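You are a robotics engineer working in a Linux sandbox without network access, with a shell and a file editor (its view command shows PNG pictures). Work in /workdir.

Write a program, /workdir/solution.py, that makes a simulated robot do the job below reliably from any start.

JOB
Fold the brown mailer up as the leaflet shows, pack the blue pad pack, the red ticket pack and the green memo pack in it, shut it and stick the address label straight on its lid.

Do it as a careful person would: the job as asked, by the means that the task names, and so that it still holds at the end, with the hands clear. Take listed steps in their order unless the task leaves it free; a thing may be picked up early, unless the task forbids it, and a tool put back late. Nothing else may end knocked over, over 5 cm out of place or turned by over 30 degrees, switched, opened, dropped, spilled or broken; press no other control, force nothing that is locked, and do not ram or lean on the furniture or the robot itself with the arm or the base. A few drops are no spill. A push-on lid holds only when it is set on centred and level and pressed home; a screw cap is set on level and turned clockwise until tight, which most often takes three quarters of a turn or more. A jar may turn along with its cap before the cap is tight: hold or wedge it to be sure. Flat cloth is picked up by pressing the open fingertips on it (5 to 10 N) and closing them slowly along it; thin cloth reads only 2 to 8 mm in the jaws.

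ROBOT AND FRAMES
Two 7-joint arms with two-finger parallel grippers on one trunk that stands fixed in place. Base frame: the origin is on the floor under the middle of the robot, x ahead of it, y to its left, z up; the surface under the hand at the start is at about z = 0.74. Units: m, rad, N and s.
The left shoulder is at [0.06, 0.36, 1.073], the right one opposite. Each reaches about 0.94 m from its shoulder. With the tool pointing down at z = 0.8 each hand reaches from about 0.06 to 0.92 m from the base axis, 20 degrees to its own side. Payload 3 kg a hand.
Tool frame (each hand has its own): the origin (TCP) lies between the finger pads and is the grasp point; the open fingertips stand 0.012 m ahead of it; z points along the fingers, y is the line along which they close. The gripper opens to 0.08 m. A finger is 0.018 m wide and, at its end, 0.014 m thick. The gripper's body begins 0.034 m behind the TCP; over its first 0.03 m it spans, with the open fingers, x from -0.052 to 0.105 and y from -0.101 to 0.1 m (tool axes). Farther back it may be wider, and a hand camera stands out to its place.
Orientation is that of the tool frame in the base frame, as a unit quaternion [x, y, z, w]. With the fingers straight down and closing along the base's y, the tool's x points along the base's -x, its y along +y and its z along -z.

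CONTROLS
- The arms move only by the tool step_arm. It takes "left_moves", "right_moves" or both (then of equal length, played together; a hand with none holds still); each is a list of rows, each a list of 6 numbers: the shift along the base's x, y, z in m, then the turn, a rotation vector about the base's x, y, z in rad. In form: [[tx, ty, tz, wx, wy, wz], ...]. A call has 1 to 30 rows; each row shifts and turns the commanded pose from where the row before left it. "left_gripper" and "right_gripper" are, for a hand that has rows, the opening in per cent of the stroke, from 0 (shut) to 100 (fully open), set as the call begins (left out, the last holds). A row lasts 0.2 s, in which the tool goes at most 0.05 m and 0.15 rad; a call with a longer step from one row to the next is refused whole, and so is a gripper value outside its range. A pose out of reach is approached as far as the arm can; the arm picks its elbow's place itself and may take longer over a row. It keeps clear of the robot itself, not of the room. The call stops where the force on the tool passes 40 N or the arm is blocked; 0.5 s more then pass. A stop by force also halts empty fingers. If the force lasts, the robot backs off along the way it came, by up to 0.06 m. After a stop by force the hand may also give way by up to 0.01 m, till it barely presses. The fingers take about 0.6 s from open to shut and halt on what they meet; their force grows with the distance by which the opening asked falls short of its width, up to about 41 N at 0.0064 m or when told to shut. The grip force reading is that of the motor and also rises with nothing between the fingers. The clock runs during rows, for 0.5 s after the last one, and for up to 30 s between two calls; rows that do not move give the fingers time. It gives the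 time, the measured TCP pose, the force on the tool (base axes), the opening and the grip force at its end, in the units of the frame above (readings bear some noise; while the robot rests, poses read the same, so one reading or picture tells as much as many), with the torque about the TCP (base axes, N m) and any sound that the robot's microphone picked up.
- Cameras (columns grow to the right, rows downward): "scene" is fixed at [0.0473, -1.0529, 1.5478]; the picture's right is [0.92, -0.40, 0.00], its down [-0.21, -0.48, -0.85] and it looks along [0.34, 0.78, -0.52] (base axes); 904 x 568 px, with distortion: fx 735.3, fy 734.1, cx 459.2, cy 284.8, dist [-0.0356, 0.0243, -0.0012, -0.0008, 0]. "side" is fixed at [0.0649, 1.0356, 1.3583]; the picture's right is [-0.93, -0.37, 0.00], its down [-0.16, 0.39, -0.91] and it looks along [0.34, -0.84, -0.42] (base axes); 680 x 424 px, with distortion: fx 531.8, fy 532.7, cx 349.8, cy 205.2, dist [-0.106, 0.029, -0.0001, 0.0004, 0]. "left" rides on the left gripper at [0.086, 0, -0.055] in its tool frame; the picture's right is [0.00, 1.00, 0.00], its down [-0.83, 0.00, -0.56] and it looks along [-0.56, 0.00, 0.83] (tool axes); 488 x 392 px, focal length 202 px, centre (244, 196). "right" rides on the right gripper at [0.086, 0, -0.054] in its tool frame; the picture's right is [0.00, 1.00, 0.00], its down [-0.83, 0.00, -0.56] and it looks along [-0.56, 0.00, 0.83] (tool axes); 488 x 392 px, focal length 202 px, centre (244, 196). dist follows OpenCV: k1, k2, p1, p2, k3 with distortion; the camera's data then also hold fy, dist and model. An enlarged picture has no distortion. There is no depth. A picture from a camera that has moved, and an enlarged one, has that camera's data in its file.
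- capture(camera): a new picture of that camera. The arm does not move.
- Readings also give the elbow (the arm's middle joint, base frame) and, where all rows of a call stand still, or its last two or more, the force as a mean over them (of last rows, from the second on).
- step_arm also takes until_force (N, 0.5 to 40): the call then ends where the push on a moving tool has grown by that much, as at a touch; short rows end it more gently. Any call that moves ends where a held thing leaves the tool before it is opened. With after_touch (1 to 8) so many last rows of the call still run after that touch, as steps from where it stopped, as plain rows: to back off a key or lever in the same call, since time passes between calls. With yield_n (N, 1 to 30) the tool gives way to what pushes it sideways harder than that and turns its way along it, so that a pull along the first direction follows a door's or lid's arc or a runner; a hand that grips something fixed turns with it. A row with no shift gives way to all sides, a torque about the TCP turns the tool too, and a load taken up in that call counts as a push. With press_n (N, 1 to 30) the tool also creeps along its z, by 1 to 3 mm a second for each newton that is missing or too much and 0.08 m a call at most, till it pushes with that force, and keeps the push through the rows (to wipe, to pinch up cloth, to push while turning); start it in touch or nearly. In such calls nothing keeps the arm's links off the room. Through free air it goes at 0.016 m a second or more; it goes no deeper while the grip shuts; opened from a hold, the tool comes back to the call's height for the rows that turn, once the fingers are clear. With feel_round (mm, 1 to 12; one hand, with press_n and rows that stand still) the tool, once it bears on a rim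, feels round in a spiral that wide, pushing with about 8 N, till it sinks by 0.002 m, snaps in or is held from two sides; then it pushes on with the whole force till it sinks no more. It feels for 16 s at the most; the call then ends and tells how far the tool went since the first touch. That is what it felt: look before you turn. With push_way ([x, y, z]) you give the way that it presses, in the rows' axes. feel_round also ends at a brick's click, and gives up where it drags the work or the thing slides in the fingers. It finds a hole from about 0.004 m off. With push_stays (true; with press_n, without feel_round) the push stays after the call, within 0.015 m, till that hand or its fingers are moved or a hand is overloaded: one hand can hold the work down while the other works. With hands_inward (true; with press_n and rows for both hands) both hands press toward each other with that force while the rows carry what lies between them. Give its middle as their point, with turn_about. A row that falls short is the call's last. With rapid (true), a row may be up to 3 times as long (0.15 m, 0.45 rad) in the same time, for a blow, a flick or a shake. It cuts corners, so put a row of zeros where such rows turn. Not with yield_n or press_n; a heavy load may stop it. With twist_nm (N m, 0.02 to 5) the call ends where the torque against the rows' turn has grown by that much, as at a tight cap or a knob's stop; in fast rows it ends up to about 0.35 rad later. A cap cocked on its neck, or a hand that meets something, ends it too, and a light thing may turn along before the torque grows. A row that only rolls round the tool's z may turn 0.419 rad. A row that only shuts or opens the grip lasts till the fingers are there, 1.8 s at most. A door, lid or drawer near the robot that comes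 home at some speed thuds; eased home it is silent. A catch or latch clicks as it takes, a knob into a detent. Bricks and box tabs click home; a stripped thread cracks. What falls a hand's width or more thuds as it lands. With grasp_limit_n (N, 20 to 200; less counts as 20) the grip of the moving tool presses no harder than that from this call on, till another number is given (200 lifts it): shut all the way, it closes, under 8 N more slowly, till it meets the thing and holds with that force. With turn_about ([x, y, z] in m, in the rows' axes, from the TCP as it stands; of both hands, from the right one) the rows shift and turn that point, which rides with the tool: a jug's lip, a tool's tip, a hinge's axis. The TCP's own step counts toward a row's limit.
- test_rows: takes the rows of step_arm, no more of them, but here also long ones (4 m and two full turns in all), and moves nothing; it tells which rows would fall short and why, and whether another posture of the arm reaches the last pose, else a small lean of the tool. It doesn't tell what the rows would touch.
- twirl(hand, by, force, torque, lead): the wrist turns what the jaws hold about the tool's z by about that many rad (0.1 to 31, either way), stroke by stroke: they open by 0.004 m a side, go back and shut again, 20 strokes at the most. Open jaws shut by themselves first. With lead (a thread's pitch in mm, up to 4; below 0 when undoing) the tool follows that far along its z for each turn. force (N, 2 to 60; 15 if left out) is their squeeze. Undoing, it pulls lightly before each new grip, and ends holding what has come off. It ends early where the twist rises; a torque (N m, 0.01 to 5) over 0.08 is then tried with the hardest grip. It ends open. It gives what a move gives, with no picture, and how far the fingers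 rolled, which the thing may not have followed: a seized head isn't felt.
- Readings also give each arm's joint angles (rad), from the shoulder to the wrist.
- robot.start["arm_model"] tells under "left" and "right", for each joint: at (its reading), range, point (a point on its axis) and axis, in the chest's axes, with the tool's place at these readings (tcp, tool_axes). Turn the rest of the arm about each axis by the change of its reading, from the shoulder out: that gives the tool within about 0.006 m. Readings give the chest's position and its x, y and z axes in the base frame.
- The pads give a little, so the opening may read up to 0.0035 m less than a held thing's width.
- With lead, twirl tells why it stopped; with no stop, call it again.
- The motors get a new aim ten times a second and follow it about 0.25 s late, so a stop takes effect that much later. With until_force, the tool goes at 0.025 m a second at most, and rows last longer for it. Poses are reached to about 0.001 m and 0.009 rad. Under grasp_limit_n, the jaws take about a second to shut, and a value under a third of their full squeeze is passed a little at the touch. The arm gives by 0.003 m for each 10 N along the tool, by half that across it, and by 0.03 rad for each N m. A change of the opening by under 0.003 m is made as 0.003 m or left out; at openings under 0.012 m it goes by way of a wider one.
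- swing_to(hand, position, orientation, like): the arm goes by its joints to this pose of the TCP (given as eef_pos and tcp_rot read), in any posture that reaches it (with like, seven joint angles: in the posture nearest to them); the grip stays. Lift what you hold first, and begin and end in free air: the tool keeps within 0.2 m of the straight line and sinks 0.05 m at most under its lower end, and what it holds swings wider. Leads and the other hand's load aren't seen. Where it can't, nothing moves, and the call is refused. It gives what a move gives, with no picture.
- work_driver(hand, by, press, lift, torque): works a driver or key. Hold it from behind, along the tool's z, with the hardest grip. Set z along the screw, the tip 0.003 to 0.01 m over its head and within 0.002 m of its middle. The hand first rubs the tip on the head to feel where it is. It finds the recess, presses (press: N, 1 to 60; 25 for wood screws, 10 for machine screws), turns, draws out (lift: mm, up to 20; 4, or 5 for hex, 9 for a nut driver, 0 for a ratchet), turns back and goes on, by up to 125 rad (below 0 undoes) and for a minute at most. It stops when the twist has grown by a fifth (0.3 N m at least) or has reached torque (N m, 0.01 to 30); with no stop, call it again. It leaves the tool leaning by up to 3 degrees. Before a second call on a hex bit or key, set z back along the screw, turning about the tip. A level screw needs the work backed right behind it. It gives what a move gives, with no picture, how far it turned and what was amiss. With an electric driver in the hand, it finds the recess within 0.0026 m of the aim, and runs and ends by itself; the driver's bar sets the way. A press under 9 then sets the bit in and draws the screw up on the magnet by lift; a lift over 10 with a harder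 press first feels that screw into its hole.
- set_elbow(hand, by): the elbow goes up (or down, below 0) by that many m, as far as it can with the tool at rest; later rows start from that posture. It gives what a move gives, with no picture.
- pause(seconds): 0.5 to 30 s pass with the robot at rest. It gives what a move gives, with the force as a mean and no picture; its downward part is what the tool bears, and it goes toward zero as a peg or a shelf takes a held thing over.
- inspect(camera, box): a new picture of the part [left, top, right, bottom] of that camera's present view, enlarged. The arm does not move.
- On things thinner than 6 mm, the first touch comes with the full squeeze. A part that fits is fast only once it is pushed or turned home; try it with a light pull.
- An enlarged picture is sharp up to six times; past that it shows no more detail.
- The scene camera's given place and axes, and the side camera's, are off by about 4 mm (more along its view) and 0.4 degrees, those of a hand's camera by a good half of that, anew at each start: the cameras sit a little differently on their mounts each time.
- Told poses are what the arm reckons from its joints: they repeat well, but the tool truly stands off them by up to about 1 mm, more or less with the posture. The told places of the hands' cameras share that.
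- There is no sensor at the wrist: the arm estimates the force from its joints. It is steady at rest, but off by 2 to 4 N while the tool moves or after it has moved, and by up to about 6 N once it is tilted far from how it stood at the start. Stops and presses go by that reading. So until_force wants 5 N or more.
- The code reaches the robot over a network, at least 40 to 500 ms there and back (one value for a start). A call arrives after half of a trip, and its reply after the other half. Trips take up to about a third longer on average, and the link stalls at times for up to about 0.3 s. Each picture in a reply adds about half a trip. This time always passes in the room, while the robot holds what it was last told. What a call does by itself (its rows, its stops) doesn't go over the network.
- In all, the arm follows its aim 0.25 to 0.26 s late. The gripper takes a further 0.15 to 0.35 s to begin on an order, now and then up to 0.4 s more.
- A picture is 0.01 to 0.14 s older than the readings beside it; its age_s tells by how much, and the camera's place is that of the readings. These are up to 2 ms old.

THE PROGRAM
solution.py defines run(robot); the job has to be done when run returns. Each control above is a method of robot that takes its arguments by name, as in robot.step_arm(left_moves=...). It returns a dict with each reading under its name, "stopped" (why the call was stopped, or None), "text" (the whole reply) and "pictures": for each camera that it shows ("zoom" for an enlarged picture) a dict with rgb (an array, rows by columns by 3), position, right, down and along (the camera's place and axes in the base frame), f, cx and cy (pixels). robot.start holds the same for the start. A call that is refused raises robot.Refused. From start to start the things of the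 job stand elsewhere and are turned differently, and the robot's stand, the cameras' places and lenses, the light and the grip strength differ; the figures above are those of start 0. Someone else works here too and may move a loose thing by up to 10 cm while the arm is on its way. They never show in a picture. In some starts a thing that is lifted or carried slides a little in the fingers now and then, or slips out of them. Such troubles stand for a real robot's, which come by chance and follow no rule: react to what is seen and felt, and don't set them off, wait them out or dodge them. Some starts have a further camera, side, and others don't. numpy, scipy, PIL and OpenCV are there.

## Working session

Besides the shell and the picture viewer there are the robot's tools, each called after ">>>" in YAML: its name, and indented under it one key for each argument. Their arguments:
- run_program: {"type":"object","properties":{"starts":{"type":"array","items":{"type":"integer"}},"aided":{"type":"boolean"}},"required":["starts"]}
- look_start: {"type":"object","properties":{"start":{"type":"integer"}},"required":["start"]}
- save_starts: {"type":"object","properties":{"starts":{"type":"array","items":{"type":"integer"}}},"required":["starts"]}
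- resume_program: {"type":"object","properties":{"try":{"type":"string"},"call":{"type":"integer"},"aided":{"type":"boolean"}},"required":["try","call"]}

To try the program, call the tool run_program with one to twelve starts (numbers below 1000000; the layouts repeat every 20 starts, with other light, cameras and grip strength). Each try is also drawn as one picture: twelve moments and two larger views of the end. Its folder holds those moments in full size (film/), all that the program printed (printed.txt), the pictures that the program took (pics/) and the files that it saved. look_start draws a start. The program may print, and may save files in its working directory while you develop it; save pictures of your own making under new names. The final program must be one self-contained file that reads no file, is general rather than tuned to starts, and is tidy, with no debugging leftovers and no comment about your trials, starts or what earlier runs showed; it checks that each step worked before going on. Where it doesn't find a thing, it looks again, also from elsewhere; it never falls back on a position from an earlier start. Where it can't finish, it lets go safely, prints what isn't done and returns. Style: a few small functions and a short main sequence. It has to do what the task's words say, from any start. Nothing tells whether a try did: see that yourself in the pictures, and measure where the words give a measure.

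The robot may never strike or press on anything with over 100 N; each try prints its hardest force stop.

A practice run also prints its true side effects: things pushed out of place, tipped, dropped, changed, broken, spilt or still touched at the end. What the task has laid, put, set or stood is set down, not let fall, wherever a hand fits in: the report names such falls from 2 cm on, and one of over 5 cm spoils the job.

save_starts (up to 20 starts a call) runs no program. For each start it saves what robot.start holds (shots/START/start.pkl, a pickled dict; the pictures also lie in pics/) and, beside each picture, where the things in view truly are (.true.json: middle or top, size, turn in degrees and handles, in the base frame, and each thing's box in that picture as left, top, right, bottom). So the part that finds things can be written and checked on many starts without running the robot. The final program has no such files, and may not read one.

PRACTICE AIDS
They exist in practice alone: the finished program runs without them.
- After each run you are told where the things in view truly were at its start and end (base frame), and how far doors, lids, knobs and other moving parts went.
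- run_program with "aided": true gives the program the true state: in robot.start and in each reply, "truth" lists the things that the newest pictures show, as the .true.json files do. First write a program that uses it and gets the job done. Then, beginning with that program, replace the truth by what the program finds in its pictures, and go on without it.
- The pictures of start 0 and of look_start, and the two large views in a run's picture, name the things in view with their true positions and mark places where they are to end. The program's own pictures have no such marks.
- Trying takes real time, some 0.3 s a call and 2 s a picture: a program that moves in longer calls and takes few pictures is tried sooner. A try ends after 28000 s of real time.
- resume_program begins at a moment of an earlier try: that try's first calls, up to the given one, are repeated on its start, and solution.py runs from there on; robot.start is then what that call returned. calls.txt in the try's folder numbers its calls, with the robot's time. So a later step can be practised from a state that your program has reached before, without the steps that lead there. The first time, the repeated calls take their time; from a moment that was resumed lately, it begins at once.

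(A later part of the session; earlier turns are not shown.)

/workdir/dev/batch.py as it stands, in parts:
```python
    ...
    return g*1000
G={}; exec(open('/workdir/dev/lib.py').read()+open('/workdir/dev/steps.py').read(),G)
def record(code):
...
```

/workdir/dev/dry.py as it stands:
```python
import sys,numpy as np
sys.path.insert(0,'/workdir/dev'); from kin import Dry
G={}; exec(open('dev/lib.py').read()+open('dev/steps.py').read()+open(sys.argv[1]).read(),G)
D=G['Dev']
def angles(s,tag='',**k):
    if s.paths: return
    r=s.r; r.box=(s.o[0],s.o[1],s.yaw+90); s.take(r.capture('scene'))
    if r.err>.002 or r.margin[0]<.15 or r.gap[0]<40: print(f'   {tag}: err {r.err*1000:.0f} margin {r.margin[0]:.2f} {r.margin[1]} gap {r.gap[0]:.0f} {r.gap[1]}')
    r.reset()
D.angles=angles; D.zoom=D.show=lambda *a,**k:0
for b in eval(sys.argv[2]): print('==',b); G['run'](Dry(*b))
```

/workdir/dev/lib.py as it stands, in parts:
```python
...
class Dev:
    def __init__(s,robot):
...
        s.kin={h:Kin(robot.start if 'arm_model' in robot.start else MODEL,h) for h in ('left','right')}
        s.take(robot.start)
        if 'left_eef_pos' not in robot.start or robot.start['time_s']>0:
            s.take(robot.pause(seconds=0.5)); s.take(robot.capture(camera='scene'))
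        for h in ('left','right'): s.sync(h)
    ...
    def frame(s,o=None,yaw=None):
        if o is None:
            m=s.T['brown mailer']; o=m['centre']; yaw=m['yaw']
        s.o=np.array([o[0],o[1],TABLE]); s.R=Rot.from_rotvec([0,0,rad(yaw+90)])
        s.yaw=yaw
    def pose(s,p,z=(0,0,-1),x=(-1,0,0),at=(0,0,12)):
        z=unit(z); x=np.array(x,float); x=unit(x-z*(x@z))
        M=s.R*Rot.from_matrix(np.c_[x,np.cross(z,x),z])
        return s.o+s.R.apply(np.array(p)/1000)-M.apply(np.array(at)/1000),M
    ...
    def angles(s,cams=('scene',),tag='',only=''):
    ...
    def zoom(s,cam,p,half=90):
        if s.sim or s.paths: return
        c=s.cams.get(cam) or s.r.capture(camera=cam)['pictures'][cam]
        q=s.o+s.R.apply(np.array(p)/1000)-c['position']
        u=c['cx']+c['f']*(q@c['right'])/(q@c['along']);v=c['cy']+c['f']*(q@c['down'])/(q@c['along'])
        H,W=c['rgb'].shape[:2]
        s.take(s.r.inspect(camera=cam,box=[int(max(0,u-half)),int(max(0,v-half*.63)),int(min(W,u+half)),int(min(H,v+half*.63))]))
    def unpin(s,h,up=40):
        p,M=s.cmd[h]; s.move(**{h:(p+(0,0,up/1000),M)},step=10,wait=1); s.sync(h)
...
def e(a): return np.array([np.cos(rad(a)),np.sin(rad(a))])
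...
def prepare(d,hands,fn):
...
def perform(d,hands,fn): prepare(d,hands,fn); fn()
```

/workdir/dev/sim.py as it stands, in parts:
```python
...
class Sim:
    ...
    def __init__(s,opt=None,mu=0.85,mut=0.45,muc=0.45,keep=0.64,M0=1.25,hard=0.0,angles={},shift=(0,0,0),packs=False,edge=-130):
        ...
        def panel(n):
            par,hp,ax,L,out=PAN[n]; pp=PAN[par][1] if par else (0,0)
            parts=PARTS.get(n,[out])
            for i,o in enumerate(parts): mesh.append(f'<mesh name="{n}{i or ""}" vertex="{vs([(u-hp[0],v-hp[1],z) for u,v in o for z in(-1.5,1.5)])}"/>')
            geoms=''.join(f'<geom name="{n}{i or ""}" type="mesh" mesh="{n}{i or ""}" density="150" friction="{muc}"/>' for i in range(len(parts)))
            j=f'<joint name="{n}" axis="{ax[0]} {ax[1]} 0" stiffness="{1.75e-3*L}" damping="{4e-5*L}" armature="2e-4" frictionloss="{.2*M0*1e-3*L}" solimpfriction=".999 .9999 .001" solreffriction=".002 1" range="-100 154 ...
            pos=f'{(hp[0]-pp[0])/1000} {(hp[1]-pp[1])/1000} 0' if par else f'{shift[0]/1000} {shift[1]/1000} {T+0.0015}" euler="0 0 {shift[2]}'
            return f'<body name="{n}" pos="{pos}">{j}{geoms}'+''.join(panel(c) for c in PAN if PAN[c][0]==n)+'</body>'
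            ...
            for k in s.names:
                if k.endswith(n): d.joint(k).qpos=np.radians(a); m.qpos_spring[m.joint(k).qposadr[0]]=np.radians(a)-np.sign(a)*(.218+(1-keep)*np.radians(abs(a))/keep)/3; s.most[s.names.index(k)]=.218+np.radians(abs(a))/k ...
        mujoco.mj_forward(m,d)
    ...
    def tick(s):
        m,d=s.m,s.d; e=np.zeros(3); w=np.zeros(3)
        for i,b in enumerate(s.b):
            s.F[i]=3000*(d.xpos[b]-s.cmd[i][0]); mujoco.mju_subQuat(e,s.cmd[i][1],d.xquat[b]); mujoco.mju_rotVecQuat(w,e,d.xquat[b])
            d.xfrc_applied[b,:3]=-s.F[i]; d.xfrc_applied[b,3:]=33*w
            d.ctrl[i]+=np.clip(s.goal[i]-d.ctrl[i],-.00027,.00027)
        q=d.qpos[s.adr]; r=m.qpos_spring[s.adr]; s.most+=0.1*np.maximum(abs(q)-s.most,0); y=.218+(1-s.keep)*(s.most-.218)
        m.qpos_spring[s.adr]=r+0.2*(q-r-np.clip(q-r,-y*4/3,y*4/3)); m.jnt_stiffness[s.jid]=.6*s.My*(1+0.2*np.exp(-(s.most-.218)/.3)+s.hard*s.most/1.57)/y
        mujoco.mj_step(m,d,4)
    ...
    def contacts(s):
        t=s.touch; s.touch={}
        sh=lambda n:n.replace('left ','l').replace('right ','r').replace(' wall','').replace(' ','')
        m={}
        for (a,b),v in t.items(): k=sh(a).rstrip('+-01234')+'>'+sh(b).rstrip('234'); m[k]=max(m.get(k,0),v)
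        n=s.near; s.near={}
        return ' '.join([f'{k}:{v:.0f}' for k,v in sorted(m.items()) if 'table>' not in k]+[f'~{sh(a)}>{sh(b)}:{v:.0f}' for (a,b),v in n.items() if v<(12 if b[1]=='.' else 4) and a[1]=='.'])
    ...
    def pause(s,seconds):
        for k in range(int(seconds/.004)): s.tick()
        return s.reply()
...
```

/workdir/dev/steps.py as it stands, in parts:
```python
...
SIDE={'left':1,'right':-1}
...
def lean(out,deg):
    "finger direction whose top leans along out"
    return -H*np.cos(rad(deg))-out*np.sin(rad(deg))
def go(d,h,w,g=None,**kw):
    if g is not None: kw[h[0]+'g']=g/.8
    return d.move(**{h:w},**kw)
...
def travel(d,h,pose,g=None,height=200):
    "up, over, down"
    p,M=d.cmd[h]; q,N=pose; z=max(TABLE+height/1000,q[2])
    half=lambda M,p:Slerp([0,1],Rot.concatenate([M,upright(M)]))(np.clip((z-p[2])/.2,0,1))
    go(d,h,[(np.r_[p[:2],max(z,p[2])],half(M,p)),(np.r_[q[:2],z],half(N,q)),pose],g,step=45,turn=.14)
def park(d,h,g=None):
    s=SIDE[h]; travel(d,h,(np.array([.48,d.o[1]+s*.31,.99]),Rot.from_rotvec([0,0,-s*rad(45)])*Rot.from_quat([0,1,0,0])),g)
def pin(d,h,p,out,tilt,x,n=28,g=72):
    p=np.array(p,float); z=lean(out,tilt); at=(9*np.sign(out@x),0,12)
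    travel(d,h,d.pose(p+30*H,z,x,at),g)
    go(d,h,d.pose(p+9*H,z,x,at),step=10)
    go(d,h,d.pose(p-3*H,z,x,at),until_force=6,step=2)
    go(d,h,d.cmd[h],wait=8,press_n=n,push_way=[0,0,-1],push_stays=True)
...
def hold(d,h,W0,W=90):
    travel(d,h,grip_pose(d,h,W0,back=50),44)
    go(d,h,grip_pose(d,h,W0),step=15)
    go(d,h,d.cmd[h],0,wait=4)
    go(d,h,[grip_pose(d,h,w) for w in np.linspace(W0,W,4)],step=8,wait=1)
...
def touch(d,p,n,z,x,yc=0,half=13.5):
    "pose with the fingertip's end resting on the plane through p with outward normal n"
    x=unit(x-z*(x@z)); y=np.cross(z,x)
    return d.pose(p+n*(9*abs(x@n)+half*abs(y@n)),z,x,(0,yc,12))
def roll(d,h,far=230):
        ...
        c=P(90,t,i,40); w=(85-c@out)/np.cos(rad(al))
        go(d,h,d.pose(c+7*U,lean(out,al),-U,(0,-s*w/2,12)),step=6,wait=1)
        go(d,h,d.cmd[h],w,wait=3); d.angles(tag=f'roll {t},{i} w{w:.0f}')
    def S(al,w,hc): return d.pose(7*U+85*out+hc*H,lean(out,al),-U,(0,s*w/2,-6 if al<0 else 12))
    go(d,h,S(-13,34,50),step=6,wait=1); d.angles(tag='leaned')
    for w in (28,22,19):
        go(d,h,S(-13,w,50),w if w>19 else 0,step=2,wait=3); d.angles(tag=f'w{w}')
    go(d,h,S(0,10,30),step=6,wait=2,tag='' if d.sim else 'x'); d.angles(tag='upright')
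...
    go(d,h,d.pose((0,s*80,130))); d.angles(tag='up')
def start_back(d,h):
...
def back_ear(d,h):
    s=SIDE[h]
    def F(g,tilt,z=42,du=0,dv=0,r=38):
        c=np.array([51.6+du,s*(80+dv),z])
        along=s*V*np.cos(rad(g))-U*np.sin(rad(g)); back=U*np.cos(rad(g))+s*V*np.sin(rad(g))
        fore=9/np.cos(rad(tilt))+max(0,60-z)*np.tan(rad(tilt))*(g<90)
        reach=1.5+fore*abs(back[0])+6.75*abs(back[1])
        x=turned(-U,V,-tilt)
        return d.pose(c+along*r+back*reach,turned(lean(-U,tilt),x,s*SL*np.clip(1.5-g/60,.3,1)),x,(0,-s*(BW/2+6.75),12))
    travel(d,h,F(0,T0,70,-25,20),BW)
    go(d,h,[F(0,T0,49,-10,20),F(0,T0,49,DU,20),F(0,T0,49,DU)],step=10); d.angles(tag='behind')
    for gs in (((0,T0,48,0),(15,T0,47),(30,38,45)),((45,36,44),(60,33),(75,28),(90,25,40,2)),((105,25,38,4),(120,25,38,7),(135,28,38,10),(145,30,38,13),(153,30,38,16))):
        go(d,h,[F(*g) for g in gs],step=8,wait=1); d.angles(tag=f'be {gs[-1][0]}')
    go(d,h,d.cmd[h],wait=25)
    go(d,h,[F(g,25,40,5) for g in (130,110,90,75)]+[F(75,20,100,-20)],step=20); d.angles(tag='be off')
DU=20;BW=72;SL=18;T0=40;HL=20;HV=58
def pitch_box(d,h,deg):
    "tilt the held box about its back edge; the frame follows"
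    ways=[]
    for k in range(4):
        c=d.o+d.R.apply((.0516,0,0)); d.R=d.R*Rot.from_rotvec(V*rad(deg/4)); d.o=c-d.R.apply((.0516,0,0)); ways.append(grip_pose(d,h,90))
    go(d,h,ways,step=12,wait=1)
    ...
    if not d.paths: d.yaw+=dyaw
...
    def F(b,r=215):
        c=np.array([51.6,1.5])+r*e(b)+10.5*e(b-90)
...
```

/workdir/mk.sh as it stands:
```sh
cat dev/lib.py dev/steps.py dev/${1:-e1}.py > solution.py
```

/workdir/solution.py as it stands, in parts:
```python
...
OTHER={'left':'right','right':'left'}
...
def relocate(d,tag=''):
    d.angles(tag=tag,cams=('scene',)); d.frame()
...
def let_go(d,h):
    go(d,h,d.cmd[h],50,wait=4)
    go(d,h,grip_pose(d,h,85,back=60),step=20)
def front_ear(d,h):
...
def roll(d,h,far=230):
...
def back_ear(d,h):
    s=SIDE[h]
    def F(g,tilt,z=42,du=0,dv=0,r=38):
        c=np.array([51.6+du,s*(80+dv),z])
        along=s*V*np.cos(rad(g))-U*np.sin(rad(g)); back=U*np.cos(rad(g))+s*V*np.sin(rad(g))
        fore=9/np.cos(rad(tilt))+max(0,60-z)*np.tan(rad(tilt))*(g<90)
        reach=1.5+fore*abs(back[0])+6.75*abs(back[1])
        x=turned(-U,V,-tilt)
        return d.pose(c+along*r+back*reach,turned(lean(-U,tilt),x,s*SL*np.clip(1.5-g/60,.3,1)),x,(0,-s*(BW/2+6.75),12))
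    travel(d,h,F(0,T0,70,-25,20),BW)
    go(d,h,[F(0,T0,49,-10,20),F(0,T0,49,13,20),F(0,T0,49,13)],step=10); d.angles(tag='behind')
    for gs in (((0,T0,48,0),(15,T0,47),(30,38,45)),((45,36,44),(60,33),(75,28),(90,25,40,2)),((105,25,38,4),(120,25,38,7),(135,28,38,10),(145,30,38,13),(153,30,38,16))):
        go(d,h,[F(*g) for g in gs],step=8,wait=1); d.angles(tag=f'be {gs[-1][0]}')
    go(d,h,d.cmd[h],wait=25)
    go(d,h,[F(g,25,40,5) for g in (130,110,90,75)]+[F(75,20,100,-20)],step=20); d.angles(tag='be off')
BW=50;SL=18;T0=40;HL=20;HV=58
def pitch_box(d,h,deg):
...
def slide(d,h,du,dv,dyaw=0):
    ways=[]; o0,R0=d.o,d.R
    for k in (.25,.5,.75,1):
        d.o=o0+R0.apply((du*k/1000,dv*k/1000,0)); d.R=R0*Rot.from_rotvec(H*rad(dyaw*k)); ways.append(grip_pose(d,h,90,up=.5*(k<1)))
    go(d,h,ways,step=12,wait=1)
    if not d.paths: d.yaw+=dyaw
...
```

```bash
cd /workdir
python - <<'E'
s=open('/workdir/dev/steps.py').read()
s=s.replace("""    p,M=d.cmd[h]
    go(d,h,(p-(0,0,.02),M),until_force=25,step=2,tag='down'); d.angles(tag='down')
    go(d,h,d.cmd[h],40,wait=5)
    go(d,h,d.pose((0,s*80,130))); d.angles(tag='up')""","""    go(d,h,d.cmd[h],wait=20,press_n=30,tag='down'); d.angles(tag='down')
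    d.unpin(h,12); go(d,h,d.cmd[h],40,wait=5)
    go(d,h,d.pose((0,s*80,130))); d.angles(tag='up')""")
s=s.replace("BW=50;SL=18","BW=72;SL=18")
s=s.replace("F(0,T0,49,13,20),F(0,T0,49,13)]","F(0,T0,49,DU,20),F(0,T0,49,DU)]").replace("BW=72","DU=20;BW=72")
s+='''def nudge(d,h,to=93):
    def F(b,r=215):
        c=np.array([51.6,1.5])+r*e(b)+10.5*e(b-90)
        return d.pose((c[0],SIDE[h]*45,c[1]),-H,-U)
    travel(d,h,F(55),0,height=270)
    go(d,h,[F(b) for b in (65,75,85,to)],step=15,wait=2); d.angles(tag='nudged',only='back lid')
    go(d,h,[F(b) for b in (85,75,70)]+[F(70,260)],step=20); d.angles(tag='nudge off',only='back lid')
'''
open('/workdir/dev/steps.py','w').write(s)
s=open('/workdir/dev/sim.py').read()
s=s.replace('''armature="2e-4" range''','''armature="2e-4" frictionloss="{.2*M0*1e-3*L}" solimpfriction=".999 .9999 .001" solreffriction=".002 1" range''')
s=s.replace("m.qpos_spring[m.joint(k).qposadr[0]]=np.radians(a);","m.qpos_spring[m.joint(k).qposadr[0]]=np.radians(a)-np.sign(a)*(.218+(1-keep)*np.radians(abs(a))/keep)/3;")
s=s.replace("m.qpos_spring[s.adr]=r+0.2*(q-r-np.clip(q-r,-y,y)); m.jnt_stiffness[s.jid]=s.My*(","m.qpos_spring[s.adr]=r+0.2*(q-r-np.clip(q-r,-y*4/3,y*4/3)); m.jnt_stiffness[s.jid]=.6*s.My*(")
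open('/workdir/dev/sim.py','w').write(s)
E
cat > dev/e1.py <<'E'
SIM=dict(angles={'front wall':80,'back wall':79},edge=-100)
def run(robot):
    global DU,BW
    DU,BW,P=robot.opt
    d=Dev(robot); d.frame()
    park(d,'left'); park(d,'right')
    hold(d,'right',80); pitch_box(d,'right',P); robot.contacts(); d.angles(tag='pitched'); back_ear(d,'left')
E
python dev/sim.py dev/e1.py "opt=(13,50,27)" "opt=(20,72,20)" | cut -c1-200
```

```text
== opt=(13,50,27)
 pitched @-0,-0,2,0d t27 back=70 front=90 | 
 behind @-1,-2,2,-0d t27 back=68 front=90 | L.tip>lbackear:8 R.tip>front:22
 be 30 @-2,-2,2,1d t24 back=87 front=93 lbe=16 | L.tip>lbackear:12 R.body>rlidwing:1 R.tip>front:23 ~R.body>lid:0 ~R.body>rlidwing:0
 be 90 @-0,-2,2,0d t25 back=87 front=92 lbe=87 | L.box>llidwing:10 L.tip>lbackear:4 R.body>rlidwing:1 R.tip>front:22 ~R.body>lid:0 ~R.body>rlidwing:0 ~L.box>llidwing:0
 be 153 @-0,-2,2,-0d t26 back=64 front=92 lbe=147 | L.tip>lbackear:5 R.tip>front:20 ~R.body>lid:2
 be off @-0,-0,2,0d t27 back=63 front=90 lbe=84 | L.tip>lbackear:3 R.tip>front:21
== opt=(20,72,20)
 pitched @0,-0,2,0d t20 back=71 front=90 | 
 behind @-0,-0,2,0d t20 back=68 front=90 | R.tip>front:20
 be 30 @-2,-1,2,1d t18 back=88 front=92 lbe=17 | L.tip>lbackear:7 R.body>lid:1 R.tip>front:22 ~R.body>lid:0 ~R.body>rlidwing:0
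 be 90 @-0,-2,2,0d t18 back=88 front=92 lbe=87 | L.tip>lbackear:4 R.body>lid:0 R.body>rlidwing:1 R.tip>front:22 ~R.body>lid:0 ~R.body>rlidwing:0
 be 153 @0,-2,2,-0d t18 back=64 front=92 lbe=147 | L.tip>lbackear:5 R.tip>front:20 ~R.body>lid:0 ~R.body>rlidwing:0 ~L.cam>lfrontear:4
 be off @0,-0,2,0d t20 back=63 front=90 lbe=84 | L.tip>lbackear:2 R.tip>front:21 ~L.cam>lfrontear:4
took 6
```

```bash
cd /workdir && cat > dev/e3.py <<'E'
SIM=dict(angles={'front wall':80,'back wall':79},edge=-100)
def side(d,h,shift,far,skip=False):
    o=OTHER[h]
    def take(): hold(d,o,80); d.angles(tag='held'); slide(d,o,*shift); d.angles(tag='slid'); pitch_box(d,o,20); d.angles(tag='pitched')
    def ear1(): back_ear(d,h); park(d,h); pitch_box(d,o,-20)
    def ear2(): front_ear(d,h); park(d,h)
    def lid(): nudge(d,h); park(d,h)
    def wall(): roll(d,h,far); park(d,h)
    def off(): let_go(d,o); park(d,o)
    if not skip:
        prepare(d,o,lambda:(take(),ear1(),ear2(),wall(),off()))
        take(); perform(d,h,ear1); perform(d,h,ear2)
    perform(d,h,lid); perform(d,h,wall); perform(d,h,lid); off(); relocate(d,h+' side')
def run(robot):
    d=Dev(robot); d.frame()
    side(d,'left',None,230,True)
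    side(d,'right',(-10,90,5),85)
    d.zoom('scene',(0,0,80),130)
E
sed -i 's/^    def angles(s,cams=(.scene.,),tag=..,only=..):/    def angles(s,cams=("scene",),tag="",only=""):\n        if tag.split(" ")[0] in s.quiet: return/; s/s.paths=None$/s.paths=None; s.quiet=()/' dev/lib.py; sed -i "s/d=Dev(robot); d.frame()/d=Dev(robot); d.frame(); d.quiet='fe raised lowered side yawed top roll w28 w22 w19 slid'.split()/" dev/e3.py; sh mk.sh e3; grep -n quiet solution.py
```

```text
13:        s.r=robot; s.sim=type(robot).__name__=='Sim'; s.view={}; s.free=False; s.strict=not s.sim; s.cams={}; s.last=robot.start; s.T={}; s.cmd={}; s.paths=None; s.quiet=()
86:        if tag.split(" ")[0] in s.quiet: return
341:    d=Dev(robot); d.frame(); d.quiet='fe raised lowered side yawed top roll w28 w22 w19 slid'.split()
```

>>> resume_program:
  try: "034_start18"
  call: 113
  aided: true

```text
start 18: the program crashed; ended at 335 s after 56 calls; force stops 1, the hardest at 49 N; side effects: mailer left inner is still touched; picture: runs/037_start18/film.png
truly, at the start (base frame, m): brown mailer middle [0.395, -0.028, 0.741], turned -95.0 degrees; blue pad pack middle [0.601, 0.227, 0.748], turned -161.0 degrees; brown mailer inside top [0.399, -0.029, 0.743], turned -95.0 degrees; red ticket pack middle [0.578, 0.139, 0.748], turned 178.0 degrees; green memo pack middle [0.365, 0.236, 0.748], turned -151.0 degrees; address label middle [0.562, -0.269, 0.816], turned -122.0 degrees; label feeder middle [0.606, -0.298, 0.777], turned -122.0 degrees; brown mailer right lid wing middle [0.558, -0.14, 0.741], turned to 0.0 degrees (shut 90.0, open 0.0); brown mailer right back ear middle [0.472, -0.138, 0.741], turned to 0.0 degrees (shut 90.0, open 0.0); brown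 mailer tuck flap middle [0.648, -0.049, 0.741], turned to -0.0 degrees (shut 90.0, open 0.0); brown mailer lid middle [0.567, -0.043, 0.741], turned to -0.0 degrees (shut 90.0, open 0.0); brown mailer left inner wall middle [0.411, 0.167, 0.741], turned to -0.0 degrees (shut 90.0, open 0.0); brown mailer back wall middle [0.482, -0.036, 0.741], turned to -0.0 degrees (shut 90.0, open 0.0); brown mailer left wall top middle [0.408, 0.129, 0.741], turned to -0.0 degrees (shut 90.0, open 0.0); brown mailer right wall top middle [0.382, -0.186, 0.741], turned to -0.0 degrees (shut 90.0, open 0.0); brown mailer right outer wall middle [0.385, -0.147, 0.741], turned to -0.0 degrees (shut 90.0, open 0.0)
truly, at the end (base frame, m): brown mailer middle [0.451, -0.03, 0.742], turned -97.0 degrees; blue pad pack middle [0.601, 0.227, 0.748], turned -161.0 degrees; brown mailer inside top [0.455, -0.03, 0.743], turned -97.0 degrees; red ticket pack middle [0.58, 0.125, 0.748], turned 179.0 degrees; green memo pack middle [0.362, 0.241, 0.748], turned -156.0 degrees; address label middle [0.562, -0.269, 0.816], turned -122.0 degrees; brown mailer left front ear middle [0.428, 0.054, 0.778], turned to 90.0 degrees (shut 90.0, open 0.0); brown mailer left inner wall middle [0.462, 0.06, 0.812], turned to 82.2 degrees (shut 90.0, open 0.0); brown mailer front wall middle [0.395, -0.023, 0.776], turned to 82.2 degrees (shut 90.0, open 0.0); brown mailer left wall top middle [0.467, 0.094, 0.803], turned to 33.9 degrees (shut 90.0, open 0.0); brown mailer left outer wall middle [0.464, 0.073, 0.771], turned to 54.6 degrees (shut 90.0, open 0.0); brown mailer left back ear middle [0.498, 0.042, 0.78], turned to 97.4 degrees (shut 90.0, open 0.0); brown mailer back wall middle [0.51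, -0.037, 0.776], turned to 77.1 degrees (shut 90.0, open 0.0); brown mailer left lid wing middle [0.537, 0.058, 0.859], turned to 6.6 degrees (shut 90.0, open 0.0); brown mailer lid middle [0.528, -0.039, 0.86], turned to 1.1 degrees (shut 90.0, open 0.0); brown mailer right front ear middle [0.382, -0.124, 0.775], turned to -0.8 degrees (shut 90.0, open 0.0)
truly, parts that move: brown mailer right lid wing turns from 90 (shut) to 0 (open) degrees: 0 at the start, -0.1 to 0.1 on the way, -0.1 at the end; brown mailer right back ear turns from 90 (shut) to 0 (open) degrees: 0 at the start, -1.4 to 0 on the way, -1.3 at the end; brown mailer tuck flap turns from 90 (shut) to 0 (open) degrees: -0 at the start, -0 to 2.7 on the way, 1.4 at the end; brown mailer lid turns from 90 (shut) to 0 (open) degrees: -0 at the start, -0 to 4.8 on the way, 1.1 at the end; brown mailer left inner wall turns from 90 (shut) to 0 (open) degrees: -0 at the start, -0 to 123.2 on the way, 82.2 at the end; brown mailer back wall turns from 90 (shut) to 0 (open) degrees: -0 at the start, -0 to 89.1 on the way, 77.1 at the end; brown mailer left wall top turns from 90 (shut) to 0 (open) degrees: -0 at the start, -0 to 73.2 on the way, 33.9 at the end; brown mailer right wall top turns from 90 (shut) to 0 (open) degrees: -0 at the start, -0.4 to 0.5 on the way, 0.5 at the end
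and): the held thing left the tool; the commanded pose is now the measured one
  STOPPED stopped in row 4 (left hand): the held thing left the tool; the commanded pose is now the measured one
 leaned @0,-1,2,0d t0 back=75 front=90 lbe=93 lfe=91 linner=96 lwing=7 louter=90 ltop=63 | 
  STOPPED stopped in row 5 (left hand): the held thing left the tool; the commanded pose is now the measured one
[295.8] x: L tip[ 6.8 80.2 31.3] err[-0.2  0.3  1.3] 0.5d F[2.7 1.9 3.8] w10.0
 upright @-1,-0,2,0d t0 back=75 front=90 lbe=90 lfe=90 linner=123 lwing=7 louter=90 ltop=54 | 
[301.0] down: L tip[ 7.8 80.1 31.1] err[0.7 0.1 1.1] 0.6d F[-3.4  8.  27.8] w9.9
 down @0,0,2,0d t0 back=76 front=90 lbe=90 lfe=90 linner=123 lwing=7 louter=90 ltop=55 | 
 up @0,0,2,0d t0 front=90 lbe=86 lfe=90 linner=74 lwing=7 louter=52 ltop=38 | 
  plan left .123344556667778831008 15 [1.58 1.17 0.76]
 nudged @0,0,2,0d t0 back=89 lid=4 | 
 nudge off @0,0,2,0d t0 back=78 | 
 left side @0,0,1,0d t0 lbe=86 linner=73 lwing=7 louter=51 ltop=38 | 
  plan left 3..1433333321234434244 stay [0.89 0.4  0.91]
  STOPPED stopped in row 4 (left hand): the force on the tool passed its limit at 49 N (the readings are from after the stop); the
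[335.2] stop: L tip[-60.1  54.4  76.4] err[0. 0. 0.] 0.0d F[-0.6 -1.7  1.9] w44.2 R tip[  69.8 -304.5  237.9] err[ 0.2 -0.8 -0.1] 0.5d F[-0.1 -0.9  0.4] w49.8
Traceback (most recent call last):
  File "solution.py", line 343, in run
    side(d,'right',(-10,90,5),85)
    ~~~~^^^^^^^^^^^^^^^^^^^^^^^^^
  File "solution.py", line 338, in side
    take(); perform(d,h,ear1); perform(d,h,ear2)
    ~~~~^^
  File "solution.py", line 330, in take
    def take(): hold(d,o,80); d.angles(tag='held'); slide(d,o,*shift); d.angles(tag='slid'); pitch_box(d,o,20); d.angles(tag='pitched')
                ~~~~^^^^^^^^
  File "solution.py", line 218, in hold
    go(d,h,grip_pose(d,h,W0),step=15)
    ~~^^^^^^^^^^^^^^^^^^^^^^^^^^^^^^^
  File "solution.py", line 170, in go
    return d.move(**{h:w},**kw)
           ~~~~~~^^^^^^^^^^^^^^
  File "solution.py", line 72, in move
    if s.strict and 'as much as' not in r['stopped']: s.show('stop'); raise RuntimeError('stop')
                                                                      ^^^^^^^^^^^^^^^^^^^^^^^^^^
RuntimeError: stop
```

```bash
cd /workdir
tail -2 runs/036_start18/calls.txt; cat > dev/e1.py <<'E'
def run(robot):
    d=Dev(robot); d.frame(); h='left'; d.strict=False
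    A=lambda t:d.angles(tag=t,cams=('scene','side'),only='back front linner ltop louter lbe lid tuck')
    park(d,h)
    def F(b,r=215):
        c=np.array([51.6,1.5])+r*e(b)+10.5*e(b-90)
        return d.pose((c[0],SIDE[h]*45,c[1]),-H,-U)
    perform(d,h,lambda:travel(d,h,F(55),0,height=270))
    for b in (70,80,90,100):
        go(d,h,[F(b-5),F(b)],step=10,wait=2); A(f'push {b}')
    go(d,h,[F(b) for b in (85,75,70)]+[F(70,260)],step=20); A('off')
    d.take(robot.pause(seconds=30)); A('later')
    let_go(d,'right'); park(d,'right'); park(d,'left'); A('free'); d.zoom('scene',(0,60,50),80); d.zoom('side',(0,60,50),70)
E
sh mk.sh e1
```

```text
165 307.9 s step_arm
166 308.1 s capture
```

>>> resume_program:
  try: "036_start18"
  call: 166
  aided: true

```text
start 18: the program ran to its end; ended at 370 s after 24 calls; force stops 0; side effects: none; picture: runs/038_start18/film.png
truly, at the start (base frame, m): brown mailer middle [0.395, -0.028, 0.741], turned -95.0 degrees; blue pad pack middle [0.601, 0.227, 0.748], turned -161.0 degrees; brown mailer inside top [0.399, -0.029, 0.743], turned -95.0 degrees; red ticket pack middle [0.578, 0.139, 0.748], turned 178.0 degrees; green memo pack middle [0.365, 0.236, 0.748], turned -151.0 degrees; address label middle [0.562, -0.269, 0.816], turned -122.0 degrees; label feeder middle [0.606, -0.298, 0.777], turned -122.0 degrees; brown mailer right lid wing middle [0.558, -0.14, 0.741], turned to 0.0 degrees (shut 90.0, open 0.0); brown mailer right back ear middle [0.472, -0.138, 0.741], turned to 0.0 degrees (shut 90.0, open 0.0); brown mailer tuck flap middle [0.648, -0.049, 0.741], turned to -0.0 degrees (shut 90.0, open 0.0); brown mailer lid middle [0.567, -0.043, 0.741], turned to -0.0 degrees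 (shut 90.0, open 0.0); brown mailer left inner wall middle [0.411, 0.167, 0.741], turned to -0.0 degrees (shut 90.0, open 0.0); brown mailer back wall middle [0.482, -0.036, 0.741], turned to -0.0 degrees (shut 90.0, open 0.0); brown mailer left wall top middle [0.408, 0.129, 0.741], turned to -0.0 degrees (shut 90.0, open 0.0); brown mailer right wall top middle [0.382, -0.186, 0.741], turned to -0.0 degrees (shut 90.0, open 0.0); brown mailer right outer wall middle [0.385, -0.147, 0.741], turned to -0.0 degrees (shut 90.0, open 0.0)
truly, at the end (base frame, m): brown mailer middle [0.448, -0.032, 0.741], turned -97.0 degrees; blue pad pack middle [0.601, 0.227, 0.748], turned -161.0 degrees; brown mailer inside top [0.452, -0.033, 0.743], turned -97.0 degrees; red ticket pack middle [0.58, 0.125, 0.748], turned 179.0 degrees; green memo pack middle [0.362, 0.241, 0.748], turned -156.0 degrees; address label middle [0.562, -0.269, 0.816], turned -122.0 degrees; brown mailer right lid wing middle [0.517, -0.139, 0.856], turned to -0.1 degrees (shut 90.0, open 0.0); label feeder middle [0.606, -0.298, 0.777], turned -122.0 degrees; brown mailer left lid wing middle [0.538, 0.056, 0.856], turned to 6.6 degrees (shut 90.0, open 0.0); brown mailer right inner wall middle [0.424, -0.226, 0.743], turned to 0.3 degrees (shut 90.0, open 0.0); brown mailer left wall top middle [0.457, 0.048, 0.813], turned to 86.8 degrees (shut 90.0, open 0.0); brown mailer right wall top middle [0.429, -0.189, 0.742], turned to 0.2 degrees (shut 90.0, open 0.0); brown mailer right back ear middle [0.5, -0.142, 0.773], turned to -1.3 degrees (shut 90.0, open 0.0); brown mailer tuck flap middle [0.534, -0.043, 0.938], turned to 1.5 degrees (shut 90.0, open 0.0); brown mailer left outer wall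 middle [0.458, 0.051, 0.777], turned to 89.6 degrees (shut 90.0, open 0.0); brown mailer left back ear middle [0.5, 0.042, 0.782], turned to 89.8 degrees (shut 90.0, open 0.0)
truly, parts that move: brown mailer right lid wing turns from 90 (shut) to 0 (open) degrees: 0 at the start, -0.1 to 0 on the way, -0.1 at the end; brown mailer right back ear turns from 90 (shut) to 0 (open) degrees: 0 at the start, -1.3 to 0 on the way, -1.3 at the end; brown mailer tuck flap turns from 90 (shut) to 0 (open) degrees: -0 at the start, -0 to 5.5 on the way, 1.5 at the end; brown mailer lid turns from 90 (shut) to 0 (open) degrees: -0 at the start, -0 to 42.1 on the way, 19 at the end; brown mailer left inner wall turns from 90 (shut) to 0 (open) degrees: -0 at the start, -0 to 116.5 on the way, 92.6 at the end; brown mailer back wall turns from 90 (shut) to 0 (open) degrees: -0 at the start, -0 to 67.5 on the way, 67.2 at the end; brown mailer left wall top turns from 90 (shut) to 0 (open) degrees: -0 at the start, -0 to 89.6 on the way, 86.8 at the end; brown mailer right wall top turns from 90 (shut) to 0 (open) degrees: -0 at the start, -0 to 0.2 on the way, 0.2 at the end
  plan left .123344556667778861108 stay [1.62 1.12 0.78]
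 push 70 @0,0,2,0d t1 back=66 front=91 lid=7 | 
 push 80 @0,0,3,0d t2 back=67 front=91 lid=15 tuck=6 | 
 push 90 @0,0,3,0d t2 back=67 front=91 lid=29 tuck=6 | 
 push 100 @-1,-0,3,0d t1 back=68 front=91 lid=42 tuck=6 | 
 off @-1,-0,2,0d t1 back=68 front=91 linner=93 | 
 later @0,0,2,0d t0 back=67 front=90 linner=93 | 
 free @0,0,1,0d t0 lbe=90 linner=93 louter=90 ltop=87 |
```

```bash
cd /workdir
cat >> dev/steps.py <<'E'
def crease_back(d,h,top=148):
    s=SIDE[h]
    def F(b,r=60):
        c=np.array([51.6,1.5])+r*e(b); n=e(b-90); z=lean(U,np.clip(130-b,5,50))
        return touch(d,np.array([c[0],s*35,c[1]])+1.5*(n[0]*U+n[1]*H),n[0]*U+n[1]*H,z,U)
    p,M=F(66); travel(d,h,(p+d.R.apply((.04,0,.04)),M),0,height=290)
    for bs in ((66,78,90,100,110),(120,128,134),(140,144,top)):
        go(d,h,[F(b) for b in bs],step=8 if bs[0]<120 else 4,wait=1,tag='' if d.sim or bs[0]<120 else 'x'); d.angles(tag=f'crease {bs[-1]}',cams=('scene',h))
    go(d,h,d.cmd[h],wait=50)
    go(d,h,[F(b) for b in (135,120,105,90,75,66)]+[(p+d.R.apply((.04,0,.04)),M),(p+d.R.apply((.08,s*.05,.15)),M)],step=20); d.angles(tag='crease off',cams=('scene',h))
E
cat > dev/e1.py <<'E'
SIM=dict(angles={'front wall':82,'back wall':78},edge=-100)
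def run(robot):
    d=Dev(robot); d.frame()
    park(d,'left'); park(d,'right')
    perform(d,'right',lambda:pin(d,'right',(0,-180,0),-V,24,-V,g=50))
    perform(d,'left',lambda:(crease_back(d,'left'),park(d,'left')))
    d.unpin('right'); park(d,'right')
    d.take(robot.pause(seconds=30)); d.angles(cams=('scene','left','side'))
E
python dev/sim.py dev/e1.py | cut -c1-250;  python dev/dry.py dev/e1.py "[(.367,-.032,-7),(.41,.1,-4),(.48,-.12,0)]"; sh mk.sh e1
```

```text
== 
 crease 110 @-0,-0,2,0d t0 back=109 front=82 | L.box>lid:1 L.tip>back:2 R.tip>rinner:18
 crease 134 @-1,0,2,0d t0 back=133 front=82 | L.tip>back:3 R.tip>rinner:15
 crease 148 @-3,0,2,1d t0 back=140 front=82 lbe=-6 rbe=-6 | L.tip>back:19 R.tip>rinner:16 base>lbackear:167 base>rbackear:167 lbackear>louter:18 rbackear>router:18
 crease off @-5,0,2,1d t0 back=79 front=81 | L.box>lid:1 L.tip>back:21 R.tip>rinner:16 base>lbackear:167 base>rbackear:167 lbackear>louter:11 rbackear>router:11
  @-5,0,2,1d t0 back=78 front=81 | R.tip>rinner:14
took 6
== (0.367, -0.032, -7)
  plan right 44332221111000000001.0 1 [0.38 0.53 1.22]
  plan left ...0112233445556667604 17 [1.59 1.02 0.64]
   crease 110: err 0 margin 0.12 r4 gap 126 body-fore
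   : err 0 margin 0.01 r4 gap 247 body-fore
== (0.41, 0.1, -4)
  plan right ..19991566665045667775 4 [1.56 1.5  1.93]
  plan left 531...01122333444444.2 17 [1.53 1.11 0.38]
== (0.48, -0.12, 0)
  plan right 89999999999998489997.9 stay [1.29 1.01 1.89]
  plan left ...................... stay [-5.5   0.05  0.63]
   crease 110: err 38 margin 0.03 l2 gap 107 body-body
   crease 134: err 58 margin 0.07 l2 gap 78 body-body
   crease 148: err 60 margin 0.07 l2 gap 69 body-body
   crease off: err 59 margin 0.02 l2 gap 69 body-body
   : err 51 margin 0.39 r4 gap 231 body-fore
```

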